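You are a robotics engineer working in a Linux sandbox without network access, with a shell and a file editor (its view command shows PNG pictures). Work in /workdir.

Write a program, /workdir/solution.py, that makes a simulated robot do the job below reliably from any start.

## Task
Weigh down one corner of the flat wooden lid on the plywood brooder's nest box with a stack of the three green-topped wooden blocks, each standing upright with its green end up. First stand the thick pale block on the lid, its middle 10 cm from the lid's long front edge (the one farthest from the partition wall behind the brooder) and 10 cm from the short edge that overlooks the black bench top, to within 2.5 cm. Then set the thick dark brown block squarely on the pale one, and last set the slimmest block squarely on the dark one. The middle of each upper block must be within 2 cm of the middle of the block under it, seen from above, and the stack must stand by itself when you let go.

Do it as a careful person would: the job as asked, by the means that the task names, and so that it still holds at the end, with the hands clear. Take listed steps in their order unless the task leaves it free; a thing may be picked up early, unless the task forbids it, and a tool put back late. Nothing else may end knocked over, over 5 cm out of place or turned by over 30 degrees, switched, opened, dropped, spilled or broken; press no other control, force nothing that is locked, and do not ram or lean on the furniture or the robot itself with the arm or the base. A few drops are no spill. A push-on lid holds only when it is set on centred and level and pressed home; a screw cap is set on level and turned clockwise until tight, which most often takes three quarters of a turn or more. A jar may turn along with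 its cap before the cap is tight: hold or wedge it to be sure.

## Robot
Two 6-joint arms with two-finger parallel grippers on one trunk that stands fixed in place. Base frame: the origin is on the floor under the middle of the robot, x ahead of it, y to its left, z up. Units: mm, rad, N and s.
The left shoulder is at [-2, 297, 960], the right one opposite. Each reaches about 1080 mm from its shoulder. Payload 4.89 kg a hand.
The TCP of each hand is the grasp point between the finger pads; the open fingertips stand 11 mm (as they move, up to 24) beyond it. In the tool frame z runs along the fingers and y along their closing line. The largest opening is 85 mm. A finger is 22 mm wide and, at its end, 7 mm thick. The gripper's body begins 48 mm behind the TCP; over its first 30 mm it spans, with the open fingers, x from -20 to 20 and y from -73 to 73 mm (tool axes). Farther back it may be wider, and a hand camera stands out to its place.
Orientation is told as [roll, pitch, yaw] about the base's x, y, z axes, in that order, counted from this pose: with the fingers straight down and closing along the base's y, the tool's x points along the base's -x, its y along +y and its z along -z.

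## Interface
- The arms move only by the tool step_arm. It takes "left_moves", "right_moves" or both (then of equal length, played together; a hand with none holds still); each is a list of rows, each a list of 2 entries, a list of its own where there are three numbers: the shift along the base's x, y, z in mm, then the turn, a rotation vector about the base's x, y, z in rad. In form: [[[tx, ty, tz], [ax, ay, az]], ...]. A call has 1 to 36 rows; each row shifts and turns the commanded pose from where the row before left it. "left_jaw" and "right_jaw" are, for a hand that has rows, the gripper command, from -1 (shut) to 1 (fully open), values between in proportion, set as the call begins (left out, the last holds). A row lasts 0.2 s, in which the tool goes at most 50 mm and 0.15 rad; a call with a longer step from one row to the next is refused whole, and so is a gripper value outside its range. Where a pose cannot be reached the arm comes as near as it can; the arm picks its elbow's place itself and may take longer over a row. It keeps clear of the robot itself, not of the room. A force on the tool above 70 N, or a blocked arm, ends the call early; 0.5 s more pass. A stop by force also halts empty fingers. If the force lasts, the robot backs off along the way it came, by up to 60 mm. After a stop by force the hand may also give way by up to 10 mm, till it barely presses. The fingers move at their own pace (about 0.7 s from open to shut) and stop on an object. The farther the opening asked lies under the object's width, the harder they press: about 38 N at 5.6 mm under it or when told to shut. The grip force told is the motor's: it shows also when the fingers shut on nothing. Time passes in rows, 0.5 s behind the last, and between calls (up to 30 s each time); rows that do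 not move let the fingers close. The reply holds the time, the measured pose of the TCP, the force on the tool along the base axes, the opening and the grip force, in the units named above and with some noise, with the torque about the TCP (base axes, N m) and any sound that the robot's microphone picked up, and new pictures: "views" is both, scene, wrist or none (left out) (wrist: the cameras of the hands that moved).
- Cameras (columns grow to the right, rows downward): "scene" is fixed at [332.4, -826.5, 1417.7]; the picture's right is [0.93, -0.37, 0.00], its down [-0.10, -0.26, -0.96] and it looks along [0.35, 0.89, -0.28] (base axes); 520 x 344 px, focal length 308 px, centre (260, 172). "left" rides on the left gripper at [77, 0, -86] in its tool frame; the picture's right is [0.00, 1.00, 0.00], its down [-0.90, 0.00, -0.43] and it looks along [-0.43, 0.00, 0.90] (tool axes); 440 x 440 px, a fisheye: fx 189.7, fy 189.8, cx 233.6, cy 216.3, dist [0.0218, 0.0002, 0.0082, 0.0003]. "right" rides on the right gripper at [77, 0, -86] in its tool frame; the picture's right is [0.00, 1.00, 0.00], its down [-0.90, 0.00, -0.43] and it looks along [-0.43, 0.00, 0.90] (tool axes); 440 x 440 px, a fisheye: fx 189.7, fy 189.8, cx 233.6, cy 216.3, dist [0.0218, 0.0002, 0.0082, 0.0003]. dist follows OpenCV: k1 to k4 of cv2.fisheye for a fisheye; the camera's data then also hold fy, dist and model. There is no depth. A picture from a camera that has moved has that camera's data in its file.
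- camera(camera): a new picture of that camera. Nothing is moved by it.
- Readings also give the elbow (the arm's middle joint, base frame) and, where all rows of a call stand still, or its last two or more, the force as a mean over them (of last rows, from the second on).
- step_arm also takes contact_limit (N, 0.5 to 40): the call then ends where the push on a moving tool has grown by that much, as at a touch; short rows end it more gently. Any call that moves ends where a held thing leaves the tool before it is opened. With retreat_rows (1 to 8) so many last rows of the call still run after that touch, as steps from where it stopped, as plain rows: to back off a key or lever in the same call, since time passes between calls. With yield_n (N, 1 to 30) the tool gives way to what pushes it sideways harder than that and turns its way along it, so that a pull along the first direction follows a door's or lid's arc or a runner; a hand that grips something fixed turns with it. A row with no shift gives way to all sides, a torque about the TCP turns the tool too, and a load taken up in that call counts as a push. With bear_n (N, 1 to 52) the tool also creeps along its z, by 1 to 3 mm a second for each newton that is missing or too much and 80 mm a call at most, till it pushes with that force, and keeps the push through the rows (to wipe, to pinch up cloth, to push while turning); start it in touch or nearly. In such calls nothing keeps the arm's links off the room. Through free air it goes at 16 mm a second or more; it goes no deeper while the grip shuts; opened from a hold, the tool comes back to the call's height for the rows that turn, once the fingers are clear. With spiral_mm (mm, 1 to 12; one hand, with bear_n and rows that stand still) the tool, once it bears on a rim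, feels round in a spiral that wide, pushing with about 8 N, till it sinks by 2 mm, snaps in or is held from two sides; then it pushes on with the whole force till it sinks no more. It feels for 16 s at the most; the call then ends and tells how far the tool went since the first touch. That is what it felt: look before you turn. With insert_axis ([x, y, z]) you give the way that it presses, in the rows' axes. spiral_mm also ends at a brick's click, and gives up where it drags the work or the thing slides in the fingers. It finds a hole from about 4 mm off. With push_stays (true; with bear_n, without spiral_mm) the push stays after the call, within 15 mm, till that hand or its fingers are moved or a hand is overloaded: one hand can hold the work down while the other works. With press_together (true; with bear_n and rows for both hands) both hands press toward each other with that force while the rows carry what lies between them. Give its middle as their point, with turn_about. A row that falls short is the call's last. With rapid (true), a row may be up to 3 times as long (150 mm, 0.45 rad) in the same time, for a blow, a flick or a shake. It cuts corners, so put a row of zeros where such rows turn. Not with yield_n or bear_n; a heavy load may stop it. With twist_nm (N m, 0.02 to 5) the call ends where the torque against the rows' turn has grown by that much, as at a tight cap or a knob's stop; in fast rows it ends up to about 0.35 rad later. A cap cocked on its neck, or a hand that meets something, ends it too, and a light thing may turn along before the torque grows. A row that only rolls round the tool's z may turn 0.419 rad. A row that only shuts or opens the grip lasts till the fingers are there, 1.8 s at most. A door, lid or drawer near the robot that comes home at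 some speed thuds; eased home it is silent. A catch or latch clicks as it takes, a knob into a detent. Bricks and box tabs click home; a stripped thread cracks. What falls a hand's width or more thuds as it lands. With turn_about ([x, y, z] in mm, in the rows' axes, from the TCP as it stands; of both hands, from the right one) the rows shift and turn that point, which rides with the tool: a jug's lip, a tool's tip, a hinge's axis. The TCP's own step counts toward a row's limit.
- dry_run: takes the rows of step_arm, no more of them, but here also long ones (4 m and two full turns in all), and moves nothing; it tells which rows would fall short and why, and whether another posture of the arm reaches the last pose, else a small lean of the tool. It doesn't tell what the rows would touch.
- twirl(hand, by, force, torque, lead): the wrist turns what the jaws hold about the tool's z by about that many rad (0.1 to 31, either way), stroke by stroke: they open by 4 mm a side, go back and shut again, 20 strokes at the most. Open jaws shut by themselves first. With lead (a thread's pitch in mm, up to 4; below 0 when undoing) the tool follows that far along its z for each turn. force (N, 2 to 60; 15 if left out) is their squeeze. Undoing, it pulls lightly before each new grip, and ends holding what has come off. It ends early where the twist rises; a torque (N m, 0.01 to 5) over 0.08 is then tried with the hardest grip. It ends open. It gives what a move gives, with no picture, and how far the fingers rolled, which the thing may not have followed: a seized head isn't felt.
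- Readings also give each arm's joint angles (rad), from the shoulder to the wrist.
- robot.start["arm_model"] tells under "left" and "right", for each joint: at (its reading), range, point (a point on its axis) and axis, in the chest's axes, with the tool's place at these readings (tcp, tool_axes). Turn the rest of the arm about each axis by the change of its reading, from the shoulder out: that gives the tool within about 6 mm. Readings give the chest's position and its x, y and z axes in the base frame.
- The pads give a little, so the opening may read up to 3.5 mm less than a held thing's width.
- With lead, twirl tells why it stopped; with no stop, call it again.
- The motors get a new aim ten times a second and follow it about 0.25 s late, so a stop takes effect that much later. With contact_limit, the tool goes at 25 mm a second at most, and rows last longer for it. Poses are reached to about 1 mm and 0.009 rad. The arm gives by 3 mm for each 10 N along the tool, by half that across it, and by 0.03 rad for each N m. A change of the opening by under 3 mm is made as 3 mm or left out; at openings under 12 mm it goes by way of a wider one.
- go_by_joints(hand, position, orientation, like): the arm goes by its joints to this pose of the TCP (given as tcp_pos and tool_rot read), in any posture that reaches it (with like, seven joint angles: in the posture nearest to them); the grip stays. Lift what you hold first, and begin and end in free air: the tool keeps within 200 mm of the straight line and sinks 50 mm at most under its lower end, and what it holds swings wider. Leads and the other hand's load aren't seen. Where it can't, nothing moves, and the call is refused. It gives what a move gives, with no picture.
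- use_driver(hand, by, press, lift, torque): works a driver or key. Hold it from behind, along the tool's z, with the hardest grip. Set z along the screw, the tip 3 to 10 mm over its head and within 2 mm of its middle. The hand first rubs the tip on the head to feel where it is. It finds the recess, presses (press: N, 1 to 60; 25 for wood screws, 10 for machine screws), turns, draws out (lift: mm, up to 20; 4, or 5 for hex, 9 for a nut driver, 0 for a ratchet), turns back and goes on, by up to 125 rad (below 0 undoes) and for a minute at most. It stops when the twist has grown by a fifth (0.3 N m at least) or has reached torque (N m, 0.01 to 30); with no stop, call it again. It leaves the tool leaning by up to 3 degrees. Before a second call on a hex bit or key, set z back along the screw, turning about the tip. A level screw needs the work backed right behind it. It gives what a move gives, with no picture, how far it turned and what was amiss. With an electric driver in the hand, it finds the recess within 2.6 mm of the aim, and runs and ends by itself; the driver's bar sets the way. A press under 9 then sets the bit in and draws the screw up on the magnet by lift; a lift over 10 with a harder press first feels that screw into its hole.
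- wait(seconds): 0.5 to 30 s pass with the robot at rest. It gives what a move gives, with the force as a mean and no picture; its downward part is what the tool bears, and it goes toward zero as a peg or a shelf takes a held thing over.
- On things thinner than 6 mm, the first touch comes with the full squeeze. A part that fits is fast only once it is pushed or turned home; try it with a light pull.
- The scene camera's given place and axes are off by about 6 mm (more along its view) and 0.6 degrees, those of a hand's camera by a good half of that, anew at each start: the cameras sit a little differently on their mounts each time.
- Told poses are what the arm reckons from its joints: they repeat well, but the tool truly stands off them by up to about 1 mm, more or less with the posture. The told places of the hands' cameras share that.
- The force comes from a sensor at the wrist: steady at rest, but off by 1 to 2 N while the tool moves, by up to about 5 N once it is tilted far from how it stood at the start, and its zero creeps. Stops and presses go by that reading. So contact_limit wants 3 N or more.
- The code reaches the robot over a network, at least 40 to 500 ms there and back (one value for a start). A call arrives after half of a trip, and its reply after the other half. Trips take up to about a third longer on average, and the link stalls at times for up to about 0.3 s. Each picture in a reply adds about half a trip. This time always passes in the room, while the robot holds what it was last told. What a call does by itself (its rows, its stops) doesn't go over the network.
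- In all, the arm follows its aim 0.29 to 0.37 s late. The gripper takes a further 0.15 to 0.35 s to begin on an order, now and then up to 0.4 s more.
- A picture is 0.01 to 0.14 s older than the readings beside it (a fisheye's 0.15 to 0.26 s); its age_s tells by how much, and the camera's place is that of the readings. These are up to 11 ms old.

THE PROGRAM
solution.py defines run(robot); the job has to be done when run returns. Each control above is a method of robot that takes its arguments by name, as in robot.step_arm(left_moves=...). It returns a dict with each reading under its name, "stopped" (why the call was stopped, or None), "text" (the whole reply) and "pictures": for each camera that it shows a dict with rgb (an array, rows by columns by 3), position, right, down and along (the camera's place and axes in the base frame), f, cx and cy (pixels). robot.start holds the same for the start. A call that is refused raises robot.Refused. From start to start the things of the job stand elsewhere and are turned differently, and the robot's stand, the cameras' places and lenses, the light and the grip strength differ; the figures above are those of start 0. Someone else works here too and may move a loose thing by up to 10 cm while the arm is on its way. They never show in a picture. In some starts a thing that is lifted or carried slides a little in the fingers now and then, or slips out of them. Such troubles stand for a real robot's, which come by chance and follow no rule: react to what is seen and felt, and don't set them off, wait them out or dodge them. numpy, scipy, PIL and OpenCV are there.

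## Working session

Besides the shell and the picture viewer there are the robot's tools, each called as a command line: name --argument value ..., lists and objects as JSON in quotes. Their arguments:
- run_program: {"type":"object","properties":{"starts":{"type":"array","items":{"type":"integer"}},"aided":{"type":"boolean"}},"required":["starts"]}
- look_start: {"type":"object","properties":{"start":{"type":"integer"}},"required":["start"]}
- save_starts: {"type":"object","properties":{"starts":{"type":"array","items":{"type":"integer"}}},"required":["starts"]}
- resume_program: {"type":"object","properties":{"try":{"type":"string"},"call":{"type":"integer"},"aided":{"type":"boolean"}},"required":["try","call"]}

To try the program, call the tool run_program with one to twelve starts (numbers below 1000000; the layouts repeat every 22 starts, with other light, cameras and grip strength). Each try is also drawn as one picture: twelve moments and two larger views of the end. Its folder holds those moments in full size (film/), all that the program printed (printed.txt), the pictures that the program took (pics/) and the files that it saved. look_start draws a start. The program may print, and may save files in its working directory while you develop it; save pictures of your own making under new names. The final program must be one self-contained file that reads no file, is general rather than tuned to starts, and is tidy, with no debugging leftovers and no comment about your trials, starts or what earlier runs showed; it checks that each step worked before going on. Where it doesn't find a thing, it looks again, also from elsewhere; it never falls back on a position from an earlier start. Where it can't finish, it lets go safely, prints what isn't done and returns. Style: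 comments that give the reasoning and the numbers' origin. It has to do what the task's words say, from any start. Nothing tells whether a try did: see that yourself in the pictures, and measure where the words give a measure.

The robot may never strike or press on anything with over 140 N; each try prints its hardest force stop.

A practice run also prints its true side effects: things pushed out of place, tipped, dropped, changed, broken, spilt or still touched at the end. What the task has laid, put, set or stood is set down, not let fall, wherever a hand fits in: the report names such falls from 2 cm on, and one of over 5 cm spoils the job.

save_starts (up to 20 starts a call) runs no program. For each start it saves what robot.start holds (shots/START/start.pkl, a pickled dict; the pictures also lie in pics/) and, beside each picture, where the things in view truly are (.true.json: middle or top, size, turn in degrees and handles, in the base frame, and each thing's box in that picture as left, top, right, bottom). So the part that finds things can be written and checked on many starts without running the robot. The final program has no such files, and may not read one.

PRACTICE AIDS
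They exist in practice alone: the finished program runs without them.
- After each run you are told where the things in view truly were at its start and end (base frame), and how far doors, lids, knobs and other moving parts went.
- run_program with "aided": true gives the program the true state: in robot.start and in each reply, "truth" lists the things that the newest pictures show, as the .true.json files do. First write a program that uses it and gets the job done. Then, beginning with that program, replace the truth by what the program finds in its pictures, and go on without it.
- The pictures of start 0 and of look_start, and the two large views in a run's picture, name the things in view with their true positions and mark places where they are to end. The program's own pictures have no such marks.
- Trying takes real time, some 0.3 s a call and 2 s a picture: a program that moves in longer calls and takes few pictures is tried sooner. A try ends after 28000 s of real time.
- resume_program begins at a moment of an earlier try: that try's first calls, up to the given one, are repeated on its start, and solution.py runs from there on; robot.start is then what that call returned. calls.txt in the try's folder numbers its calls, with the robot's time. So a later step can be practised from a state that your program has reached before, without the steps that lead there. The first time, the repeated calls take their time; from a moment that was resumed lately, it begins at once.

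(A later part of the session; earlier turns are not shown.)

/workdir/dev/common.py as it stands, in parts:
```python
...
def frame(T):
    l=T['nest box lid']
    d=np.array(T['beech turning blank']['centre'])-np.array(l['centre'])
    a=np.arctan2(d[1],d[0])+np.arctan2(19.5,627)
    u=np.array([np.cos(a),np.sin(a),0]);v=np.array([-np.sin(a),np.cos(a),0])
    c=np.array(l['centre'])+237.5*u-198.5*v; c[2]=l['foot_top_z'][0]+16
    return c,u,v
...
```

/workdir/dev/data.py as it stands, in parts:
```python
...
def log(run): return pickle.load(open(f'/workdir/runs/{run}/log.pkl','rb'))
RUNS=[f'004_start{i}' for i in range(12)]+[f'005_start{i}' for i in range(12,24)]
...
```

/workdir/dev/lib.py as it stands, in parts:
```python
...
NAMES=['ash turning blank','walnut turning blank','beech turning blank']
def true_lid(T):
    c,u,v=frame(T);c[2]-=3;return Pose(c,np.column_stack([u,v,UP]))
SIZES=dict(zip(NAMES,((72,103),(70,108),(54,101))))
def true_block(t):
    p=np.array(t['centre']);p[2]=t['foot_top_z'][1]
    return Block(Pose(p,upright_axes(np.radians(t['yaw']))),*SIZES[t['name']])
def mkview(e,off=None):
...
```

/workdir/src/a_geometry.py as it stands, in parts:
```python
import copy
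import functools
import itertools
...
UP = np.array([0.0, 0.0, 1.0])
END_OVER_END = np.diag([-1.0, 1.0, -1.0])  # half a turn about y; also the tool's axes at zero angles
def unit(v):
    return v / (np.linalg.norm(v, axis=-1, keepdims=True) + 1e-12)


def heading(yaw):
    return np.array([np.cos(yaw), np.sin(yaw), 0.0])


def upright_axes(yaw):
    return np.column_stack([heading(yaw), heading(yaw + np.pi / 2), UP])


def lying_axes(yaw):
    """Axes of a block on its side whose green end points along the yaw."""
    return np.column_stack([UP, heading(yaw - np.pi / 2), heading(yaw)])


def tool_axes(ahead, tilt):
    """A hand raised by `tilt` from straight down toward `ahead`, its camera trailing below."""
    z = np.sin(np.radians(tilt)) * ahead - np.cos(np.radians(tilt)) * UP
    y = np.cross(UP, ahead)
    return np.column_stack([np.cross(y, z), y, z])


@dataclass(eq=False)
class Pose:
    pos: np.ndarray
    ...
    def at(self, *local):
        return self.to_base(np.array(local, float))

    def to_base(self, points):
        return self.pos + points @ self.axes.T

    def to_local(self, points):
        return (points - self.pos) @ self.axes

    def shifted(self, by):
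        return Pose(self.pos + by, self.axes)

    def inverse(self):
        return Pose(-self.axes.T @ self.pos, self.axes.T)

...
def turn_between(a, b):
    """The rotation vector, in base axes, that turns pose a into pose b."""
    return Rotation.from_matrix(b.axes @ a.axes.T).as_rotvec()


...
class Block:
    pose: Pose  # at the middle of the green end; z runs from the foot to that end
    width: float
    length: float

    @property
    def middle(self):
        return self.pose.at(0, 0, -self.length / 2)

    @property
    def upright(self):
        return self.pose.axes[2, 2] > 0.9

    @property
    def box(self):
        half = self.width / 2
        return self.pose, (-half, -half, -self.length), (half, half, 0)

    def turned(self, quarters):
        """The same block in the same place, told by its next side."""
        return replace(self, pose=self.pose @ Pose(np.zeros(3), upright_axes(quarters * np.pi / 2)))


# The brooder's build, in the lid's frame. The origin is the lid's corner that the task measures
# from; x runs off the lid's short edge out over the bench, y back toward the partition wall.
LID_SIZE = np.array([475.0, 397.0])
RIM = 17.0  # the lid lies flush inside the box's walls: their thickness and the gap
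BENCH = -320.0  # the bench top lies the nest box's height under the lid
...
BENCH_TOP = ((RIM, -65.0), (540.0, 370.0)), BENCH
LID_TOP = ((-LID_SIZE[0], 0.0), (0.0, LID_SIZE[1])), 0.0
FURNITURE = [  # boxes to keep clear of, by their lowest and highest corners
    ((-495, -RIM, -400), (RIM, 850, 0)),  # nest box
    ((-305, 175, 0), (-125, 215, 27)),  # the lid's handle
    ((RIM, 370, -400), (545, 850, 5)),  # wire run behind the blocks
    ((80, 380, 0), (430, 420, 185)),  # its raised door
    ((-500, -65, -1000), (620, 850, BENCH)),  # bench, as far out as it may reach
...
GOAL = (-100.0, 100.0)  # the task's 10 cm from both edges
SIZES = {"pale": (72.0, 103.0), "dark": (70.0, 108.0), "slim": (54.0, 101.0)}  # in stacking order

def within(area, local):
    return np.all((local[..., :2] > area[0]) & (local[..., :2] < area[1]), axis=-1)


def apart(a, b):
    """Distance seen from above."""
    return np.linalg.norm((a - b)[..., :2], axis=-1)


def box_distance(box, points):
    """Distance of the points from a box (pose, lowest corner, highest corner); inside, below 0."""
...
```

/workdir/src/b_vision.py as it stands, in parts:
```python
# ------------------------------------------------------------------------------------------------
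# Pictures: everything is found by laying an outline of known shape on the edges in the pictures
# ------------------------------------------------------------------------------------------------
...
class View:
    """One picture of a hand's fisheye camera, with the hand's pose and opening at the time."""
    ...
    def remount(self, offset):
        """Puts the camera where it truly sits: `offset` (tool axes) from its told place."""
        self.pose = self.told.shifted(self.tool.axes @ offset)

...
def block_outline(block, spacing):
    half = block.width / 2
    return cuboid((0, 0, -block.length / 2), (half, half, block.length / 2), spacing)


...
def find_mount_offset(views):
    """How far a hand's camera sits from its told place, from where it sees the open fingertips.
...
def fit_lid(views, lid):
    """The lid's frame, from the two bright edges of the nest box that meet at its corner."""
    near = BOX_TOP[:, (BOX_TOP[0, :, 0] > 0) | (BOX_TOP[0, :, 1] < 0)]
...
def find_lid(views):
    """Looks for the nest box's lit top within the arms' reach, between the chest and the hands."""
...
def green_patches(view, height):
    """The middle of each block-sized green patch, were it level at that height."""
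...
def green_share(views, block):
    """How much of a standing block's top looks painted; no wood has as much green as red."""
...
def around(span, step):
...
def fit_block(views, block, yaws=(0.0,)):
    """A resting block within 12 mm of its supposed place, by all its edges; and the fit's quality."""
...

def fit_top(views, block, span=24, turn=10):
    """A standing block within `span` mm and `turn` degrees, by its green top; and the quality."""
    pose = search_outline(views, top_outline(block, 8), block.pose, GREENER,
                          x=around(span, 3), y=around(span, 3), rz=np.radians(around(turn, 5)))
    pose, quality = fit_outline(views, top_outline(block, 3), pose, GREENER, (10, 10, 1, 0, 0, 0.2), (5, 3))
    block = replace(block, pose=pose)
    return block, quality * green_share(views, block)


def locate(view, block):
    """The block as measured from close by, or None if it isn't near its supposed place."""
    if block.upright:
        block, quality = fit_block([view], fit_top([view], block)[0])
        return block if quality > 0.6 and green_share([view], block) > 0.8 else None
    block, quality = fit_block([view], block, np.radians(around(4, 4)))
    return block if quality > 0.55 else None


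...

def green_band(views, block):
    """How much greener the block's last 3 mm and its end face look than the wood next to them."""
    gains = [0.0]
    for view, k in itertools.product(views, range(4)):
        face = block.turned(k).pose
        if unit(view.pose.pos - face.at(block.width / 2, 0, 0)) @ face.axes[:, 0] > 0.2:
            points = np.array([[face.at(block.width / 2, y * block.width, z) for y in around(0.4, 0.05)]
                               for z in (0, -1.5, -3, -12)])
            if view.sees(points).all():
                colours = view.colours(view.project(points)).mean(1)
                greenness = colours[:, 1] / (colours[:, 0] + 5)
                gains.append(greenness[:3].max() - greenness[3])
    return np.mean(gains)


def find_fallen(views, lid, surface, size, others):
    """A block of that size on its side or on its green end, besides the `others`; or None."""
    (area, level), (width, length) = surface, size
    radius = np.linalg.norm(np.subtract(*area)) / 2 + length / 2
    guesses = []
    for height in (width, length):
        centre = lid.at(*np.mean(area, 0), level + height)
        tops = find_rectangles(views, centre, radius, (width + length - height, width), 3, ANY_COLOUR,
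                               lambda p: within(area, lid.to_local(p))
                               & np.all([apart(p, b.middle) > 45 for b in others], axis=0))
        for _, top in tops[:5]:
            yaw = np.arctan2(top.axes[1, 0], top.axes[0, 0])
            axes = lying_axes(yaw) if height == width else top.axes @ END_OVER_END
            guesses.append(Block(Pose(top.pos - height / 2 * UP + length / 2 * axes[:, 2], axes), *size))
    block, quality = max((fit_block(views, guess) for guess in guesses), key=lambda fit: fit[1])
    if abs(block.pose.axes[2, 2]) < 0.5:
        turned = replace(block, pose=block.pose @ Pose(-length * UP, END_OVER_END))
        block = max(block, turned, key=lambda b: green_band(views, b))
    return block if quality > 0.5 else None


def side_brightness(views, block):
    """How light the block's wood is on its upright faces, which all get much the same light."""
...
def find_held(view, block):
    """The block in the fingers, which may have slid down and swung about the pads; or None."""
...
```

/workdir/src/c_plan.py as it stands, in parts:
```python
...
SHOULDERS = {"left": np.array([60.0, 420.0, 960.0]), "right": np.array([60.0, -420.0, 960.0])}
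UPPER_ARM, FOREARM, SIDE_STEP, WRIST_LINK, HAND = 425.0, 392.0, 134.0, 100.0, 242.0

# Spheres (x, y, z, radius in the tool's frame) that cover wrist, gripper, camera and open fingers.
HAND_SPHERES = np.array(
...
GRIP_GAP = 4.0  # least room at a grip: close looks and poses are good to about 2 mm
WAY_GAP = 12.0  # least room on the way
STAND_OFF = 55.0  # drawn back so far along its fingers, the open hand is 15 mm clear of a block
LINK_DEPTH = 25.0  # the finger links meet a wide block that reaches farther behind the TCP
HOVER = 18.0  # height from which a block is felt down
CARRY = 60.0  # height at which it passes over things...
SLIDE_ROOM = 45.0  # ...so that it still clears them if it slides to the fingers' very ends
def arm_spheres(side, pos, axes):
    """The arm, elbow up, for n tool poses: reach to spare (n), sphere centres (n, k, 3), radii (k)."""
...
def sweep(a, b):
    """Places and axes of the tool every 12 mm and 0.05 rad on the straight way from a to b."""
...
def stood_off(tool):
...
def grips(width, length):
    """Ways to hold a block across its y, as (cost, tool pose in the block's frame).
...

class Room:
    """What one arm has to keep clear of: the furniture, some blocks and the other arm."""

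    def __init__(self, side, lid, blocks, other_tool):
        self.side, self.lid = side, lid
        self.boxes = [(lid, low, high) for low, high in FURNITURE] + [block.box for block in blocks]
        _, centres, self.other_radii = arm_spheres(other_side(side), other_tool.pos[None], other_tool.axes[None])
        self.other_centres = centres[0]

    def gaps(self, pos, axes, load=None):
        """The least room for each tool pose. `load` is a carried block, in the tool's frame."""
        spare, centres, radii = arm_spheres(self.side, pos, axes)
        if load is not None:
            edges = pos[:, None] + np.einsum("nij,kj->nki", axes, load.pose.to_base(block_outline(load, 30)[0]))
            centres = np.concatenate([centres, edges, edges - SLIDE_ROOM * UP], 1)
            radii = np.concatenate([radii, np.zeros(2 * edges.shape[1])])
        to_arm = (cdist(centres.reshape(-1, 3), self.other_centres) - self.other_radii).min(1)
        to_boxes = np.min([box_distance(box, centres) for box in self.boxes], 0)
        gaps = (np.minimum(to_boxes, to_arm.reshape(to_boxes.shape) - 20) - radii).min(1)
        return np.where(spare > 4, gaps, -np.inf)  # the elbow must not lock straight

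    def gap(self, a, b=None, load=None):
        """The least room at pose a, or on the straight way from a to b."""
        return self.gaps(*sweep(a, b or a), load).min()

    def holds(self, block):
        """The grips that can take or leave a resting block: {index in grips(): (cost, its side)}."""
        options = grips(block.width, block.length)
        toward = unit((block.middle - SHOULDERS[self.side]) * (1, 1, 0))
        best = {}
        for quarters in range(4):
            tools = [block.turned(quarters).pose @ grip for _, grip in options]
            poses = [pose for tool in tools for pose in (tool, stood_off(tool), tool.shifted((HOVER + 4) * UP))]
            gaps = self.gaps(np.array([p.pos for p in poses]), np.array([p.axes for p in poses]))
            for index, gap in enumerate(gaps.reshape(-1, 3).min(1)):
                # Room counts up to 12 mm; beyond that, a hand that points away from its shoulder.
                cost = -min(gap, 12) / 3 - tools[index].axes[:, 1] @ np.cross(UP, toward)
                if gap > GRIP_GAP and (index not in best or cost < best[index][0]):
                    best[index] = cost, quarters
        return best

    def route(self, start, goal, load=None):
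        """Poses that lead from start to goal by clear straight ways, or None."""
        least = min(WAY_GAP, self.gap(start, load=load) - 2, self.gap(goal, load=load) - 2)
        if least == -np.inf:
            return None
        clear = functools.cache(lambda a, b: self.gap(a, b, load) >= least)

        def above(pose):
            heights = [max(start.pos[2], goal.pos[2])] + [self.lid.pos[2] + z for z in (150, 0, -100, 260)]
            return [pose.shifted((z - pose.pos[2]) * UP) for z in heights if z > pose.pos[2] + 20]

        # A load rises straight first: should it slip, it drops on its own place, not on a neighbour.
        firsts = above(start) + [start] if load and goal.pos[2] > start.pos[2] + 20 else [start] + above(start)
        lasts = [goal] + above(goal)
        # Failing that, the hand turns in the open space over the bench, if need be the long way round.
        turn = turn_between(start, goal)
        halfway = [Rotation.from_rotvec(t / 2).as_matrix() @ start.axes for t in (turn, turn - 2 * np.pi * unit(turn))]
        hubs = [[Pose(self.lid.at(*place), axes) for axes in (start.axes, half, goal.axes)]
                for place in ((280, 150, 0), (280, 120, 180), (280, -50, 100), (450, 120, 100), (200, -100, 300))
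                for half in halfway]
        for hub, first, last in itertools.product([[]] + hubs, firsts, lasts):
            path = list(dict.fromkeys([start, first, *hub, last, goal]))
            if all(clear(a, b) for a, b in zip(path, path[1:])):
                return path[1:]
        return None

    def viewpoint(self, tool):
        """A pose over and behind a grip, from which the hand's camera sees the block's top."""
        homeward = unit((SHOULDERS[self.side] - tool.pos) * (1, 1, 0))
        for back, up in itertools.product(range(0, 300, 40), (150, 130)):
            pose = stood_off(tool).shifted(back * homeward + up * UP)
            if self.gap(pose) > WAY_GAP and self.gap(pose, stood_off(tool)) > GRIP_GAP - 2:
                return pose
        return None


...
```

```bash
cd /workdir && cp -r src src_bak1 && python3 - <<'E'
import re
s=open('src/c_plan.py').read()
i=s.index('class Room:')
s=s[:i]+'''class Room:
    """What one arm has to keep clear of: the furniture, some blocks and the other arm."""

    def __init__(self, side, lid, blocks, other_tool):
        self.side, self.lid = side, lid
        self.boxes = [(lid, low, high) for low, high in FURNITURE] + [block.box for block in blocks]
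        _, centres, self.other_radii = arm_spheres(OTHER[side], other_tool.pos[None], other_tool.axes[None])
        self.other_centres = centres[0]

    def distance(self, points):
        to_boxes = np.min([box_distance(box, points) for box in self.boxes], 0)
        to_arm = (cdist(points.reshape(-1, 3), self.other_centres) - self.other_radii).min(1)
        return np.minimum(to_boxes, to_arm.reshape(to_boxes.shape) - ARM_GAP)

    def gaps(self, pos, axes, load=None):
        """The room round each sphere at each tool pose. `load` is a block, in the tool's frame."""
        spare, centres, radii = arm_spheres(self.side, pos, axes)
        if load:
            edges = pos[:, None] + np.einsum("nij,kj->nki", axes, load.pose.to_base(block_outline(load, 40)[0]))
            centres = np.concatenate([centres, edges, edges - SLIDE_ROOM * UP], 1)
            radii = np.concatenate([radii, np.zeros(2 * edges.shape[1])])
        return np.where(spare[:, None] > 4, self.distance(centres) - radii, -np.inf)  # no locked elbow

    def gap(self, tool):
        return self.gaps(tool.pos[None], tool.axes[None]).min()

    def raised(self, tool):
        """The pose CARRY higher, or as much of that as the arm reaches."""
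        poses = (tool.shifted(rise * UP) for rise in np.arange(CARRY, 0, -3))
        return next((pose for pose in poses if self.gap(pose) > -np.inf), tool)

    def holds(self, block):
        """The grips that can take or leave a resting block: {index in grips(): (cost, its side)}."""
        options = grips(block.width, block.length)
        toward = level(block.middle - SHOULDERS[self.side])
        best = {}
        for quarters in range(4):
            tools = [block.turned(quarters).pose @ grip for _, grip in options]
            poses = [pose for tool in tools for pose in (tool, stood_off(tool), tool.shifted((HOVER + 4) * UP))]
            gaps = self.gaps(np.array([p.pos for p in poses]), np.array([p.axes for p in poses]))
            for index, gap in enumerate(gaps.reshape(len(tools), -1).min(1)):
                # Room counts up to 12 mm; beyond that, a hand that points away from its shoulder.
                cost = -min(gap, 12) / 3 - tools[index].axes[:, 1] @ np.cross(UP, toward)
                if gap > GRIP_GAP and (index not in best or cost < best[index][0]):
                    best[index] = cost, quarters
        return best

    def leaving_pose(self, load, target, grip):
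        """The tool's pose that sets the load on the target, though it has slid from its grip."""
        planned = target.pose @ grip
        swing = turn_between(planned, target.pose @ load.pose.inverse())
        underside = load.pose.to_base(target.pose.to_local(target.underside))
        # A swing under 3 degrees is within the picture's error; a larger one is undone as far as
        # there is room, since a block that is left on one edge walks off as it settles.
        for share in (0.8, 0.4, 0) if np.linalg.norm(swing) > np.radians(3) else (0,):
            axes = Rotation.from_rotvec(share * swing).as_matrix() @ planned.axes
            tool = Pose(target.underside - axes @ underside, axes)
            if min(map(self.gap, (tool, stood_off(tool), tool.shifted(HOVER * UP)))) > GRIP_GAP:
                break
        return tool

    def route(self, start, goal, load=None):
        """Poses that lead from start to goal by clear straight ways, or None."""
        ends = self.gaps(np.array([start.pos, goal.pos]), np.array([start.axes, goal.axes]), load)
        least = np.minimum(WAY_GAP, ends.min(0) - 2)  # what is near a thing at an end may stay so
        if least.min() == -np.inf:
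            return None
        clear = functools.cache(lambda a, b: np.all(self.gaps(*sweep(a, b), load) >= least))

        def above(pose):
            lid = self.lid.pos[2]
            heights = sorted([max(start.pos[2], goal.pos[2]), lid + 150]) + [lid, lid - 100, lid + 260]
            return [pose.shifted((z - pose.pos[2]) * UP) for z in heights if z > pose.pos[2] + 20]

        # A load rises straight first, so that it doesn't pass low over its neighbours.
        rising = load and goal.pos[2] > start.pos[2] + 20
        firsts = above(start) + [start] if rising else [start] + above(start)
        # Failing a simple way, the hand turns in the open over the bench, if need be the long way round.
        turn = turn_between(start, goal)
        halfway = [Rotation.from_rotvec(t / 2).as_matrix() @ start.axes for t in (turn, turn - 2 * np.pi * unit(turn))]
        hubs = [[Pose(self.lid.at(*place), axes) for axes in (start.axes, half, goal.axes)]
                for place in ((280, 150, 0), (280, 120, 180), (280, -50, 100), (450, 120, 100), (200, -100, 300))
                for half in halfway]
        for hub, first, last in itertools.product([[]] + hubs, firsts, [goal] + above(goal)):
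            path = list(dict.fromkeys([start, first, *hub, last, goal]))
            if all(clear(a, b) for a, b in zip(path, path[1:])):
                return path[1:]
        return None

    def viewpoints(self, block):
        """Poses from which the hand's camera has a free view of the block's top and front."""
        toward = level(block.middle - SHOULDERS[self.side])
        sides = np.concatenate([block.pose.axes.T, -block.pose.axes.T])
        for ahead, tilt in itertools.product((level(sides[np.argmax(sides @ toward)]), toward), (60, 40, 15)):
            axes = tool_axes(ahead, tilt)
            # 240 mm from the camera and well aside of the fingers; from farther if out of reach.
            close = block.middle - axes @ (120, 0, 155)
            for back, lower in itertools.product(range(0, 300, 40), (0, 20)):
                pose = Pose(close - back * toward - lower * UP, axes)
                sight = np.linspace(pose.at(*CAMERA), block.middle, 20)
                sight = sight[box_distance(block.box, sight) > 10]
                if self.gap(pose) > WAY_GAP and self.distance(sight).min() > 10:
                    yield pose
                    break


@dataclass(eq=False)
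class Move:
    """One pick and place. Source and target are told by the block's side that the grip faces."""
    room: Room
    grip: Pose
    source: Block
    target: Block


def bench_spots(lid, block, others, standing):
    """Free places in the middle of the bench where the block can stand, or else lie."""
    attitudes = [np.eye(3)] if standing else [lying_axes(yaw) for yaw in np.arange(8) * np.pi / 4]
    height = block.length if standing else block.width
    spots = [replace(block, pose=lid @ Pose((x, y, BENCH + height / 2) + axes[:, 2] * block.length / 2, axes))
             for x in (150, 210, 270, 330, 385) for y in (180, 255) for axes in attitudes]
    return [spot for spot in spots if all(
        box_distance(other.box, spot.pose.to_base(block_outline(spot, 15)[0])).min() > 30 for other in others)]


def plan(rooms, block, others, goals):
    """The first move of the shortest chain that brings the block to one of the goals, or None.

    A block that no one grip can bring there is first stood on the bench, and one that can't be
    stood up in one go either is first laid down another way.
    """
    lid, options = rooms[0].lid, grips(block.width, block.length)
    holds = functools.cache(Room.holds)

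    def moves(source, targets):
        for room, target in itertools.product(rooms, targets):
            for index, (take_cost, take_side) in holds(room, source).items():
                grip_cost, grip = options[index]
                firm = source.upright and grip.pos[2] <= -FIRM_GRIP
                if (firm or not on_lid(lid, target)) and index in holds(room, target):
                    leave_cost, leave_side = holds(room, target)[index]
                    move = Move(room, grip, source.turned(take_side), target.turned(leave_side))
                    effort = (np.linalg.norm(turn_between(move.source.pose, move.target.pose))
                              + apart(source.middle, target.middle) / 300 + 3 * rooms.index(room))
                    yield grip_cost + take_cost + leave_cost + effort, move

    for standing in (True, False, None):
        for _, move in sorted(moves(block, goals), key=lambda found: found[0])[:25]:
            ends = [move.room.raised(end.pose @ move.grip) for end in (move.source, move.target)]
            if move.room.route(*ends, replace(block, pose=move.grip.inverse())):
                return move
        if standing is not None:
            goals = [spot for spot in bench_spots(lid, block, others, standing) if any(moves(spot, goals))]
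    return None
'''
s=s.replace('''UPPER_ARM, FOREARM,''','''OTHER = {"left": "right", "right": "left"}
UPPER_ARM, FOREARM,''',1)
s=s.replace('''# Spheres (x, y, z''','''CAMERA = (77, 0, -86)  # in the tool's frame

# Spheres (x, y, z''',1).replace('242.0\n\nCAMERA','242.0\nCAMERA')
s=s.replace('''STAND_OFF = 55.0''','''ARM_GAP = 20.0  # added toward the other arm, which the robot itself keeps its distance from
STAND_OFF = 55.0''',1)
s=s.replace('''HOVER = 18.0''','''FIRM_GRIP = 35.0  # a block goes up to the lid only with the pads at least so far under its top
HOVER = 18.0''',1)
open('src/c_plan.py','w').write(s+'\n\n')

s=open('src/a_geometry.py').read()
s=s.replace('''def heading(yaw):''','''def level(v):
    return unit(v * (1, 1, 0))


def heading(yaw):''',1)
s=s.replace('''    @property
    def upright(self):''','''    @property
    def underside(self):
        """The middle of the face on which it rests."""
        return self.middle - UP * (self.length if abs(self.pose.axes[2, 2]) > 0.7 else self.width) / 2

    @property
    def upright(self):''',1)
s=s.replace('''def within(area''','''def on_lid(lid, block):
    return block.middle[2] > lid.pos[2]


def within(area''',1)
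open('src/a_geometry.py','w').write(s)
E
cat > src/d_job.py <<'E'
# ------------------------------------------------------------------------------------------------
# The job
# ------------------------------------------------------------------------------------------------

OPEN, SHUT = 1.0, -1.0
TOUCH = 5.0  # N: above the 1 to 2 N by which the sensor errs while the tool moves

# Where the hands look from: a place in the lid's frame, the yaw they face and their tilt (degrees).
PARK = {"left": ((-100, -160, 170), 90, 20), "right": ((600, 200, 160), 180, 15)}
CORNER_LOOKOUT = (-60, -20, 150), 90, 20
BENCH_LOOKOUTS = [((220, 20, 80), 90, 25), ((170, 260, -60), 90, 0), ((380, 260, -60), 90, 0),
                  ((170, 100, -80), 90, 15), ((380, 100, -80), 90, 15)]
LID_LOOKOUTS = [((-240, -30, 230), 90, 25), ((90, 120, 200), 150, 30), ((-280, 130, 230), 110, 20),
                ((-90, -90, 260), 90, 20)]


class Setback(Exception):
    """A step didn't work."""


class Hand:
    def __init__(self, robot, side):
        self.robot, self.side = robot, side
        self.load = None  # the block in the fingers, in the tool's frame
        self.mount_offset = np.zeros(3)
        self.read(robot.start)

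    def read(self, reply):
        turn = Rotation.from_euler("xyz", reply[f"{self.side}_tool_rot"]).as_matrix()
        self.tool = Pose(np.array(reply[f"{self.side}_tcp_pos"], float), turn @ END_OVER_END)
        self.opening = reply[f"{self.side}_opening"]

    def look(self, reply=None):
        reply = reply or self.robot.camera(camera=self.side)
        view = View(reply["pictures"][self.side], self.tool, self.opening)
        view.remount(self.mount_offset)
        return view

    def step(self, goal, shares, **options):
        """Goes straight to the goal in rows of these shares. Returns why it stopped, if it did."""
        shift, turn = goal.pos - self.tool.pos, turn_between(self.tool, goal)
        rows = [[(share * shift).tolist(), (share * turn).tolist()] for share in shares / np.sum(shares)]
        try:
            reply = self.robot.step_arm(**{f"{self.side}_moves": rows}, **options)
        except self.robot.Refused as why:
            raise Setback(f"a move was refused: {why}") from why
        self.read(reply)
        return reply["stopped"]

    def rows_to(self, goal, row_length):
        turn = np.linalg.norm(turn_between(self.tool, goal))
        return int(max(np.linalg.norm(goal.pos - self.tool.pos) / row_length, turn / 0.11)) + 1

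    def move(self, goal):
        """Through free air, gathering and losing speed over four rows; at half speed with a load."""
        count = min(self.rows_to(goal, 20 if self.load else 40) + 3, 36)
        ramp = np.minimum(np.arange(1, count + 1), 4)
        stopped = self.step(goal, np.minimum(ramp, ramp[::-1]))
        if stopped or np.linalg.norm(goal.pos - self.tool.pos) > 6:
            raise Setback(stopped or f"the {self.side} hand fell short")

    def feel(self, goal, row_length=5.0):
        """Slowly toward the goal. Returns whether a touch ended the move."""
        return bool(self.step(goal, np.ones(min(self.rows_to(goal, row_length), 36)), contact_limit=TOUCH))

    def set_jaws(self, command):
        self.step(self.tool, np.ones(1), **{f"{self.side}_jaw": command})

    def has_load(self):
        # The pads give by up to 3.5 mm; a block caught askew reads too wide.
        return self.load is not None and -4 < self.opening - self.load.width < 3

    def check_load(self):
        """Sees how the load sits now. Returns how far it has slid since the last look."""
        if not self.has_load():
            raise Setback("the block has left the fingers")
        before = self.load
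        seen = find_held(self.look(), replace(before, pose=self.tool @ before.pose))
        if seen:
            self.load = replace(seen, pose=self.tool.inverse() @ seen.pose)
        return np.linalg.norm(self.load.middle - before.middle)


class Job:
    """The left arm, on the nest box's side, looks and stacks; the right one helps on the bench."""

    def __init__(self, robot):
        self.robot = robot
        self.hands = {side: Hand(robot, side) for side in SHOULDERS}
        self.lid = None
        self.site = None  # the foot of the stack
        self.blocks = {}  # by name, where each was last seen or left
        self.missing = set(SIZES)
        self.doubted = []

    def others(self, name):
        return [block for other, block in self.blocks.items() if other != name]

    def room(self, hand, carried=None):
        return Room(hand.side, self.lid, self.others(carried), self.hands[OTHER[hand.side]].tool)

    def lookout(self, place, yaw, tilt):
        return self.lid @ Pose(np.array(place, float), tool_axes(heading(np.radians(yaw)), tilt))

    def travel(self, hand, goal):
        """Takes the empty hand to the goal. Returns False, without moving, if there is no way."""
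        path = self.room(hand).route(hand.tool, goal)
        for pose in path or []:
            hand.move(pose)
        return path is not None

    def park(self, side):
        hand, park = self.hands[side], self.lookout(*PARK[side])
        if np.linalg.norm(hand.tool.pos - park.pos) > 10 and not self.travel(hand, park):
            raise Setback(f"the {side} arm can't get out of the way")

    # Finding things

    def survey(self):
        """Finds the lid from above, then measures it and the cameras' mounts from closer by."""
        left, right = self.hands.values()
        views = {hand: [hand.look(self.robot.start)] for hand in (left, right)}
        for ahead, yaw in ((500, 0.0), (420, 0.4), (560, -0.3)):
            # Higher than the hands start, so over all furniture, and looking in from both sides.
            right.move(Pose(np.array([ahead - 30, -220, 1490]), tool_axes(heading(yaw + 0.5), 30)))
            left.move(Pose(np.array([ahead + 20, 220, 1490]), tool_axes(heading(yaw - 0.3), 30)))
            for hand in views:
                views[hand].append(hand.look())
            self.lid = find_lid([views[left][-1], views[right][-1]])
            if self.lid:
                break
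        else:
            raise Setback("the nest box isn't to be seen")
        for hand, lookout in ((left, CORNER_LOOKOUT), (right, PARK["right"]), (left, BENCH_LOOKOUTS[0])):
            if self.travel(hand, self.lookout(*lookout)):
                views[hand].append(hand.look())
        for hand in views:
            hand.mount_offset = find_mount_offset(views[hand])
            for view in views[hand]:
                view.remount(hand.mount_offset)
        self.lid = fit_lid(views[left][1:], self.lid) or self.lid
        self.site = choose_site(self.room(left))

    def inspect(self, name):
        """Measures a block from close by. If two looks don't show it there, it counts as missing."""
        self.park("right")
        hand, block = self.hands["left"], self.blocks[name]
        reached = (pose for pose in self.room(hand).viewpoints(block) if self.travel(hand, pose))
        for widely, _ in zip((False, True), reached):
            found = locate(hand.look(), block, widely)
            if found:
                self.blocks[name] = found
                return True
        self.missing.add(name)
        return False

    def search(self):
        """Looks for the missing blocks, from one lookout after another, on the bench and the lid."""
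        self.park("right")
        hand, brightness = self.hands["left"], {}
        for surface, lookouts in ((BENCH_TOP, BENCH_LOOKOUTS), (LID_TOP, LID_LOOKOUTS)):
            views = []
            for lookout in lookouts:
                if not self.missing or not self.travel(hand, self.lookout(*lookout)):
                    continue
                views.append(hand.look())
                # Without its green top to go by, a block's outline has to agree in three pictures.
                finders = [find_standing, find_fallen] if len(views) >= 3 else [find_standing]
                for find, name in itertools.product(finders, SIZES):
                    known = [block for other, block in self.blocks.items() if other not in self.missing]
                    if name in self.missing and (found := find(views, self.lid, surface, SIZES[name], known)):
                        self.blocks[name], brightness[name] = found, side_brightness(views, found)
                        self.missing.remove(name)
        if self.missing:
            raise Setback(f"not to be seen: the {' and the '.join(sorted(self.missing))} block")
        # The thick blocks differ too little in size to be told apart by that.
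        if brightness.get("pale", np.inf) < brightness.get("dark", 0):
            self.blocks.update(pale=self.blocks["dark"].resized(*SIZES["pale"]),
                               dark=self.blocks["pale"].resized(*SIZES["dark"]))

    def doubt(self, name):
        """A glance has missed a block. That calls for a proper look, but only once for each place."""
        place = self.blocks[name].middle
        if all(np.linalg.norm(place - earlier) > 5 for earlier in self.doubted):
            self.doubted.append(place)
            raise Setback(f"the {name} block seems to have been moved")

    # Moving blocks

    def take(self, hand, name, block, grip):
        tool = block.pose @ grip
        if not self.travel(hand, self.room(hand).raised(stood_off(tool))):
            raise Setback(f"there is no way to the {name} block")
        # Among the blocks the hand goes by feel, as one may have been moved since the last look.
        if hand.feel(stood_off(tool)):
            raise Setback("the hand met something on its way down")
        if not still_there(hand.look(), block):
            self.doubt(name)
        if hand.feel(tool):
            raise Setback(f"the fingers met something at the {name} block")
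        hand.set_jaws(SHUT)
        hand.load = replace(block, pose=grip.inverse())
        if not hand.has_load():
            raise Setback(f"the fingers haven't shut squarely on the {name} block")

    def carry(self, hand, room, target, grip):
        """Lifts the load and brings it over a target on the bench, or beside one on the lid."""
        hand.move(room.raised(hand.tool))
        hand.check_load()
        for _ in range(4):
            leaving = room.leaving_pose(hand.load, target, grip)
            end = room.raised(leaving)
            if on_lid(self.lid, target):
                # With 15 mm left above the pads, the next slide would drop it, maybe on the stack.
                if hand.load.pose.inverse().pos[2] > -15 or end.pos[2] - leaving.pos[2] < HOVER - 1:
                    raise Setback("the block has slid too far in the fingers")
                end = end.shifted(130 * self.lid.axes[:, 0])  # from there the camera sees past the load
            path = room.route(hand.tool, end, hand.load)
            if path is None:
                raise Setback("there is no way for the block")
            for pose in path:
                hand.move(pose)
                if hand.check_load() > 10:
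                    break  # the rest of the way is planned anew
            else:
                return
        raise Setback("the block keeps sliding")

    def put(self, hand, name, target, grip):
        self.carry(hand, self.room(hand, name), target, grip)
        for other, base in self.blocks.items():
            if other != name and np.linalg.norm(base.pose.pos - target.underside) < 10:
                seen = locate(hand.look(), base)
                if not seen or apart(seen.middle, base.middle) > 7:
                    self.doubt(other)
        room = self.room(hand, name)
        self.blocks[name] = target
        if on_lid(self.lid, target):
            hand.move(room.raised(room.leaving_pose(hand.load, target, grip)))
            hand.check_load()
        leaving = room.leaving_pose(hand.load, target, grip)
        hand.feel(leaving.shifted(min(HOVER, hand.tool.pos[2] - leaving.pos[2]) * UP))
        # Heights from pictures are good to 4 mm; a touch much sooner than that has to come twice.
        for _ in range(2):
            if not hand.feel(leaving.shifted(-10 * UP), row_length=1.5):
                raise Setback(f"there is nothing under the {name} block")
            if hand.tool.pos[2] < leaving.pos[2] + 8:
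                break
        hand.set_jaws(OPEN)
        hand.load = None
        hand.move(stood_off(hand.tool))

    def transfer(self, name, move):
        hand = self.hands[move.room.side]
        self.park(OTHER[hand.side])
        self.take(hand, name, move.source, move.grip)
        try:
            self.put(hand, name, move.target, move.grip)
        except Setback:
            if hand.has_load():
                self.put(hand, name, move.source, move.grip)
            raise
        if not self.inspect(name):
            raise Setback(f"the {name} block hasn't stayed where it was set")

    def let_go(self):
        """Leaves both hands open and clear. What one still pinches is lowered till it rests."""
        for hand in self.hands.values():
            hand.load = None
            if hand.opening < 82:
                hand.set_jaws(SHUT)
                if hand.opening > 10:
                    hand.feel(hand.tool.shifted((self.lid.pos[2] + BENCH - hand.tool.pos[2]) * UP))
                else:  # the fingers could push over what fell if they opened beside it
                    hand.feel(self.room(hand).raised(hand.tool))
                hand.set_jaws(OPEN)
            if self.room(hand).distance(hand.tool.pos) < 100:
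                if self.room(hand).gap(stood_off(hand.tool)) > 0:
                    hand.feel(stood_off(hand.tool))
                hand.feel(self.room(hand).raised(hand.tool))

    # The stack

    def next_goal(self):
        """The blocks that aren't yet stacked, in their order, and where the first of them belongs."""
        todo, base = list(SIZES), self.site
        while todo:
            block = self.blocks[todo[0]]
            goal = replace(block, pose=base.shifted(block.length * UP))
            # Of the task's 25 and 20 mm, 8 are left for the pictures' error; squarely is 10 degrees.
            near = np.linalg.norm(block.pose.pos - goal.pose.pos) < (17 if todo[0] == "pale" else 12)
            square = todo[0] == "pale" or np.abs(block.pose.axes[:, 0] @ base.axes).max() > np.cos(np.radians(10))
            if not (block.upright and near and square):
                return todo, goal
            todo, base = todo[1:], block.pose
        return [], None

    def choices(self, todo, goal):
        """Which block to move next and where it may go, best first."""
        def spots(name):
            return bench_spots(self.lid, self.blocks[name], self.others(name), standing=True)

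        strays = [name for name in todo if on_lid(self.lid, self.blocks[name])]
        if strays and strays != todo[:1]:  # what is on the lid out of turn goes back, from the top down
            highest = max(strays, key=lambda name: self.blocks[name].middle[2])
            yield highest, spots(highest)
            return
        yield todo[0], [goal]
        place = self.blocks[todo[0]].middle
        for name in todo[1:]:  # a neighbour within the hand's length may be what hems it in
            if apart(self.blocks[name].middle, place) < 200:
                yield name, [spot for spot in spots(name) if apart(spot.middle, place) > 110
                             and apart(spot.middle, self.blocks[name].middle) > 40]

    def advance(self, todo, goal):
        for name, goals in self.choices(todo, goal):
            if not self.inspect(name):
                raise Setback(f"the {name} block isn't where it was")
            rooms = [Room(side, self.lid, self.others(name), self.lookout(*PARK[OTHER[side]])) for side in self.hands]
            move = plan(rooms, self.blocks[name], self.others(name), goals)
            if move:
                self.transfer(name, move)
                return
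        raise Setback("no grip reaches the next block")

    def stack(self):
        """Works from what is seen, not from a list of steps, so that any setback is made good."""
        in_doubt, setbacks = True, 0
        for _ in range(30):
            try:
                if in_doubt:
                    self.let_go()
                    for name in reversed(SIZES):
                        if name not in self.missing:
                            self.inspect(name)
                    self.search()
                    in_doubt = False
                todo, goal = self.next_goal()
                if not todo:
                    return
                self.advance(todo, goal)
            except Setback as why:
                in_doubt, setbacks = True, setbacks + 1
                if setbacks > 8:
                    raise
                print(f"Looking again: {why}.")
        raise Setback("the blocks don't stay where they are set")


def run(robot):
    job = Job(robot)
    try:
        job.survey()
        job.stack()
        print("Done: the pale, the dark and the slim block stand stacked on the lid's corner.")
    except Setback as why:
        if job.lid:
            with contextlib.suppress(Setback):
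                job.let_go()
        todo = list(SIZES) if len(job.blocks) < len(SIZES) else job.next_goal()[0] or sorted(job.missing)
        print(f"Not done ({why}). Still to be stacked: {', '.join(todo)}.")
E
python3 - <<'E'
s=open('/workdir/src/a_geometry.py').read()
s=s.replace('import copy\n','import contextlib\nimport copy\n',1)
s=s.replace('''upright_axes(quarters * np.pi / 2)))
''','''upright_axes(quarters * np.pi / 2)))

    def resized(self, width, length):
        """A block of another size on the same foot."""
        return Block(self.pose.shifted((length - self.length) * self.pose.axes[:, 2]), width, length)
''',1)
open('/workdir/src/a_geometry.py','w').write(s)
s=open('/workdir/src/b_vision.py').read()
a=s.index('def locate(');b=s.index('def green_band(')
s=s[:a]+'''def locate(view, block, widely=False):
    """The block as measured from close by, or None if it isn't near its supposed place."""
    if block.upright:
        span, turn = (36, 45) if widely else (24, 10)  # past 36 mm it would have left the stack
        block, quality = fit_block([view], fit_top([view], block, span, turn)[0])
        return block if quality > 0.6 and green_share([view], block) > 0.8 else None
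    block, quality = fit_block([view], block, np.radians(around(12 if widely else 4, 4)))
    return block if quality > 0.55 else None


def still_there(view, block):
    """Whether the block is where the fingers expect it, to the room that they have beside it."""
    seen, quality = fit_block([view], block)
    return quality > 0.5 and apart(seen.middle, block.middle) < 6


def find_standing(views, lid, surface, size, others):
    """A block of that size that stands green end up on the surface, besides the `others`; or None."""
    area, height = surface
    view = views[-1]
    places = [place for place in green_patches(view, lid.pos[2] + height + size[1])
              if within(area, lid.to_local(place)) and all(apart(place, b.pose.pos) > 40 for b in others)]
    fits = [fit_top([view], Block(Pose(place, np.eye(3)), *size), 12, 45) for place in places]
    block, quality = max(fits, key=lambda fit: fit[1], default=(None, 0))
    return block if quality > 0.65 else None


'''+s[b:]
s=s.replace('def fit_top(views, block, span=24, turn=10):','def fit_top(views, block, span, turn):')
s=s.replace('(area, level), (width, length) = surface, size','(area, floor), (width, length) = surface, size').replace('level + height)','floor + height)')
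open('/workdir/src/b_vision.py','w').write(s)
s=open('/workdir/src/c_plan.py').read()
s=s.replace('''@dataclass(eq=False)
class Move:''','''def choose_site(room):
    """The foot of the stack: square with the lid, or turned toward the arm where reach is short."""
    width, length = SIZES["slim"]
    grip = min(grips(width, length), key=lambda option: option[0])[1]
    height = sum(length for _, length in SIZES.values())
    for yaw in (0.0, 0.18, 0.35):
        site = room.lid @ Pose(np.array([*GOAL, 0]), upright_axes(np.pi / 2 + yaw))
        if room.gap(site.shifted((height + CARRY) * UP) @ grip) > 0:
            break
    return site


@dataclass(eq=False)
class Move:''',1)
open('/workdir/src/c_plan.py','w').write(s)
E
cat > dev/wrap.py <<'E'

# ---------------- development wrapper ----------------
import pickle,builtins,inspect as _ins,time as _time,traceback
np.set_printoptions(precision=1,suppress=True,linewidth=220,floatmode='fixed',sign=' ')
def dlog(*a):
    with open('log.txt','a') as f: builtins.print(*a,file=f)
def print(*a):
    dlog('>>>>',*a);builtins.print(*a)
_T={};_LOG=[];_J=[];_N=dict(pale='ash turning blank',dark='walnut turning blank',slim='beech turning blank');_S={'n':0}
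def _tl():
    l=_T['nest box lid'];d=np.array(_T[_N['slim']]['centre'])-np.array(l['centre'])
    ax=upright_axes(np.arctan2(d[1],d[0])+np.arctan2(19.5,627));c=np.array(l['centre'])+ax@(237.5,-198.5,0);c[2]=l['foot_top_z'][0]+13
    return Pose(c,ax)
class _Rob:
    def __init__(s,r): s.r=r;s.start=r.start;s.Refused=r.Refused;s.note(r.start)
    def note(s,rep):
        for t in rep.get('truth') or []: _T[t['name']]=t
        if 'TL' not in _S and 'nest box lid' in _T and _N['slim'] in _T: _S['TL']=_tl()
        return rep
    def camera(s,camera):
        rep=s.note(s.r.camera(camera=camera));h=_J[0].hands[camera];tag=_ins.stack()[2].function
        _LOG.append(dict(tag=tag,cam=camera,pic=dict(rep['pictures'][camera]),truth=dict(_T),tool=(h.tool.pos,h.tool.axes),opening=h.opening,off=h.mount_offset,
            lid=_J[0].lid and (_J[0].lid.pos,_J[0].lid.axes),blocks={n:(b.pose.pos,b.pose.axes) for n,b in _J[0].blocks.items()},missing=set(_J[0].missing),load=h.load and (h.load.pose.pos,h.load.pose.axes,h.load.width,h.load.length)))
        dlog('  pic',len(_LOG)-1,tag);return rep
    def step_arm(s,**k):
        rep=s.note(s.r.step_arm(**k));h='left' if 'left_moves' in k else 'right';L=_J[0].lid;p=np.array(rep[h+'_tcp_pos'])
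        extra=[x for x in rep if x not in s.start and 'joints allow' not in x and 'mean' not in x and not x.startswith('stopped')]
        dlog('/'.join(f.function for f in _ins.stack()[4:1:-1]),h[0],rep['t'],np.round(L.to_local(p) if L else p),(rep['stopped'] or '')[11:70],'F',rep[h+'_wrist_force'],'o',rep[h+'_opening'],extra or '')
        return rep
def _desc(b):
    if b is None: return None
    L=_J[0].lid;n=[k for k in SIZES if SIZES[k][0]==b.width][0];o=f'{n} {L.to_local(b.middle)} z{L.axes.T@b.pose.axes[:,2]}'
    if _N[n] in _T:
        t=_T[_N[n]];a=b.pose.axes[:,0 if abs(b.pose.axes[2,0])<.7 else 1]
        o+=f" err {(b.middle-t['centre'])@L.axes} dyaw {(np.degrees(np.arctan2(a[1],a[0]))-t['yaw']+45)%90-45:.1f} tilt {np.degrees(np.arccos(np.clip(b.pose.axes[2,2],-1,1))):.0f}/{t['tilt']}"
    return o
def _wrap(name):
    f=globals()[name]
    def g(*a,**k):
        t0=_time.time();r=f(*a,**k);dt=round(_time.time()-t0,1)
        if name=='plan': dlog('  plan',dt,r and (r.room.side,'tilt',round(np.degrees(np.arctan2(r.grip.axes[0,2],-r.grip.axes[2,2]))),r.grip.pos,_J[0].lid.to_local(r.target.middle),_J[0].lid.axes.T@r.target.pose.axes[:,2]))
        elif name=='still_there': b,q=fit_block([a[0]],a[1]);dlog('  still',r,round(q,2),(b.middle-a[1].middle)@_J[0].lid.axes,_desc(b))
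        elif name=='fit_outline': _S['q']=r[1]
        elif name=='fit_lid': dlog('  lid',round(_S['q'],2),r and 'TL' in _S and (_S['TL'].to_local(r.at(-100,100,0)),np.degrees(turn_between(_S['TL'],r))))
        elif name=='find_mount_offset': dlog('  mount',round(_S['q'],2),r)
        else: dlog('  '+name,dt,'q%.2f'%_S['q'],_desc(r))
        return r
    globals()[name]=g
for _n in ('plan','locate','still_there','find_held','find_standing','find_fallen','fit_outline','fit_lid','find_mount_offset'): _wrap(_n)
_init=Job.__init__
def _i(s,r): _J.append(s);_init(s,r)
Job.__init__=_i
_run=run
def run(robot):
    _S['rng']=np.random.default_rng(int(np.asarray(robot.start['pictures']['left']['rgb']).sum()))
    try: _run(_Rob(robot))
    except Exception: dlog(traceback.format_exc());raise
    finally: pickle.dump(_LOG,open('log.pkl','wb'))
E
cat > build.sh <<'E'
#!/bin/bash
cd /workdir; cat src/[a-y]_*.py "$@" > solution.py; python3 -c "import solution"; wc -l solution.py
E
chmod +x build.sh; ./build.sh dev/wrap.py; python3 --version
sed -i 's/^SIZES=dict(zip/TSIZES=dict(zip/; s/\*SIZES\[t\[/*TSIZES[t[/' dev/lib.py
cat > dev/t11.py <<'E'
from lib import *
import time
class J(Job):
    def __init__(s): pass
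for r in RUNS[:22]:
    L=log(r);T=L[0]['truth'];lid=true_lid(T);B=[true_block(T[n]) for n in NAMES];j=J();j.lid=lid;t0=time.time()
    P={s:j.lookout(*PARK[s]) for s in PARK};out=[]
    room=Room('left',lid,B,P['right']);site=choose_site(room);out.append('%.2f'%(turn_between(lid,site)[2]-np.pi/2))
    s1l=Pose(np.array([520,220,1490.]),tool_axes(heading(-.3),30));s1r=Pose(np.array([470,-220,1490.]),tool_axes(heading(.5),30));C=j.lookout(*CORNER_LOOKOUT)
    n=lambda p:'X' if p is None else str(len(p))
    cur=j.lookout(*BENCH_LOOKOUTS[0])
    out.append(n(Room('left',lid,[],s1r).route(s1l,C))+n(Room('right',lid,[],C).route(s1r,P['right']))+n(room.route(C,cur)))
    out.append('B'+''.join(n(room.route(cur,j.lookout(*l))) for l in BENCH_LOOKOUTS))
    base=site
    for i,b in enumerate(B):
        goal=replace(b,pose=base.shifted(b.length*UP));O=[x for x in B if x is not b]
        room=Room('left',lid,B,P['right']);vp=list(room.viewpoints(b));o=str(len(vp))+':'+n(room.route(cur,vp[0]))
        m=plan([Room(s,lid,O,P[OTHER[s]]) for s in P],b,O,[goal])
        tool=m.source.pose@m.grip;o+=n(room.route(vp[0],room.raised(stood_off(tool))))
        load=replace(b,pose=m.grip.inverse());lv=m.room.leaving_pose(load,m.target,m.grip);end=m.room.raised(lv)
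        o+=n(m.room.route(room.raised(tool),end.shifted(130*lid.axes[:,0]),load))
        B[i]=goal;base=goal.pose;room=Room('left',lid,B,P['right']);vp=list(room.viewpoints(goal));cur=vp[0];o+=n(room.route(stood_off(lv),cur))+':'+str(len(vp))
        out.append(o+' %s t%d up%d %d|'%(m.room.side[0],round(np.degrees(np.arccos(-m.grip.axes[2,2]))),end.pos[2]-lv.pos[2],on_lid(lid,m.target)))
        if i==1: out.append('L'+''.join(n(room.route(cur,j.lookout(*l))) for l in LID_LOOKOUTS+[PARK['left']]))
    print(r[9:].ljust(2),*out,round(time.time()-t0,1))
E
cd dev; export OMP_NUM_THREADS=1 OPENBLAS_NUM_THREADS=1; python3 t11.py
```

```text
1227 solution.py
Python 3.13.15
0  -0.00 111 B1XX11 6:1121:6 l t60 up60 1| 6:1121:4 l t60 up60 1| LXXXX1 6:1121:2 l t60 up42 1| 1.0
1  -0.00 111 B11111 6:1121:6 l t60 up60 1| 6:1121:4 l t65 up60 1| LX1XX1 6:1121:2 l t60 up60 1| 0.9
2  -0.00 111 B1XX11 6:1121:6 l t60 up60 1| 6:1121:4 l t65 up60 1| LX1XX1 6:1121:2 l t60 up42 1| 1.0
3  -0.00 111 B1XX11 6:1121:6 l t60 up60 1| 6:1121:4 l t60 up60 1| LXXXX1 6:1121:2 l t60 up60 1| 0.9
4  -0.00 111 B1XX11 6:1121:6 l t60 up60 1| 6:1121:4 l t60 up60 1| LXXXX1 6:1121:2 l t60 up60 1| 1.0
5  0.18 111 B1XX11 6:1121:6 l t60 up60 1| 6:1121:4 l t60 up60 1| LXXXX1 6:1121:2 l t60 up36 1| 0.9
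6  -0.00 111 B1XX11 6:1121:6 l t60 up60 1| 6:1121:4 l t60 up60 1| LX1X11 6:1121:2 l t60 up60 1| 0.9
7  -0.00 111 B1XX11 6:1121:6 l t60 up60 1| 6:1121:4 l t60 up60 1| LX1XX1 6:1121:2 l t60 up60 1| 1.0
8  -0.00 111 B1XX11 6:1121:6 l t60 up60 1| 6:1121:4 l t60 up60 1| LXXXX1 6:1121:2 l t60 up60 1| 0.9
9  -0.00 111 B11111 6:1121:6 l t60 up60 1| 6:1121:4 l t60 up60 1| LX1X11 6:1121:2 l t60 up60 1| 1.0
10 -0.00 111 B11111 6:1121:6 l t60 up60 1| 6:1121:4 l t60 up60 1| LX1X11 6:1121:3 l t60 up60 1| 0.9
11 -0.00 111 B1XX11 6:1121:6 l t60 up60 1| 6:1121:4 l t60 up60 1| LXXXX1 6:1121:2 l t60 up60 1| 1.0
12 0.18 111 B1XX11 6:1121:5 l t60 up60 1| 6:1121:4 l t60 up60 1| LXXXX1 6:1121:2 l t60 up42 1| 1.3
13 -0.00 111 B11111 6:1121:6 l t60 up60 1| 6:1121:4 l t60 up60 1| LX1X11 6:1121:2 l t60 up60 1| 0.9
14 -0.00 111 B1XX11 6:1121:6 l t60 up60 1| 6:1121:4 l t60 up60 1| LXXXX1 6:1121:2 l t60 up60 1| 1.0
15 -0.00 111 B11111 6:1121:6 l t60 up60 1| 6:1121:4 l t60 up60 1| LX1XX1 6:1121:2 l t60 up60 1| 1.0
16 -0.00 111 B1XX11 6:1121:6 l t60 up60 1| 6:1121:4 l t60 up60 1| LXXXX1 6:1121:2 l t60 up60 1| 1.0
17 -0.00 111 B1XX11 6:1121:6 l t60 up60 1| 6:1121:4 l t60 up60 1| LX1X11 6:1121:2 l t60 up60 1| 0.9
18 -0.00 111 B1XX11 6:1121:6 l t60 up60 1| 6:1121:4 l t65 up60 1| LX1XX1 6:1121:2 l t60 up60 1| 0.9
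19 0.35 111 B1XX11 6:1121:6 l t60 up60 1| 6:1121:4 l t65 up60 1| LXXXX1 6:1121:2 l t60 up45 1| 1.0
20 -0.00 111 B1XX11 6:1121:6 l t60 up60 1| 6:1121:4 l t60 up60 1| LXXXX1 6:1121:2 l t60 up48 1| 0.9
21 -0.00 111 B1XX11 6:1121:6 l t60 up60 1| 6:1121:4 l t60 up60 1| LXXXX1 6:1121:2 l t60 up60 1| 1.0
```

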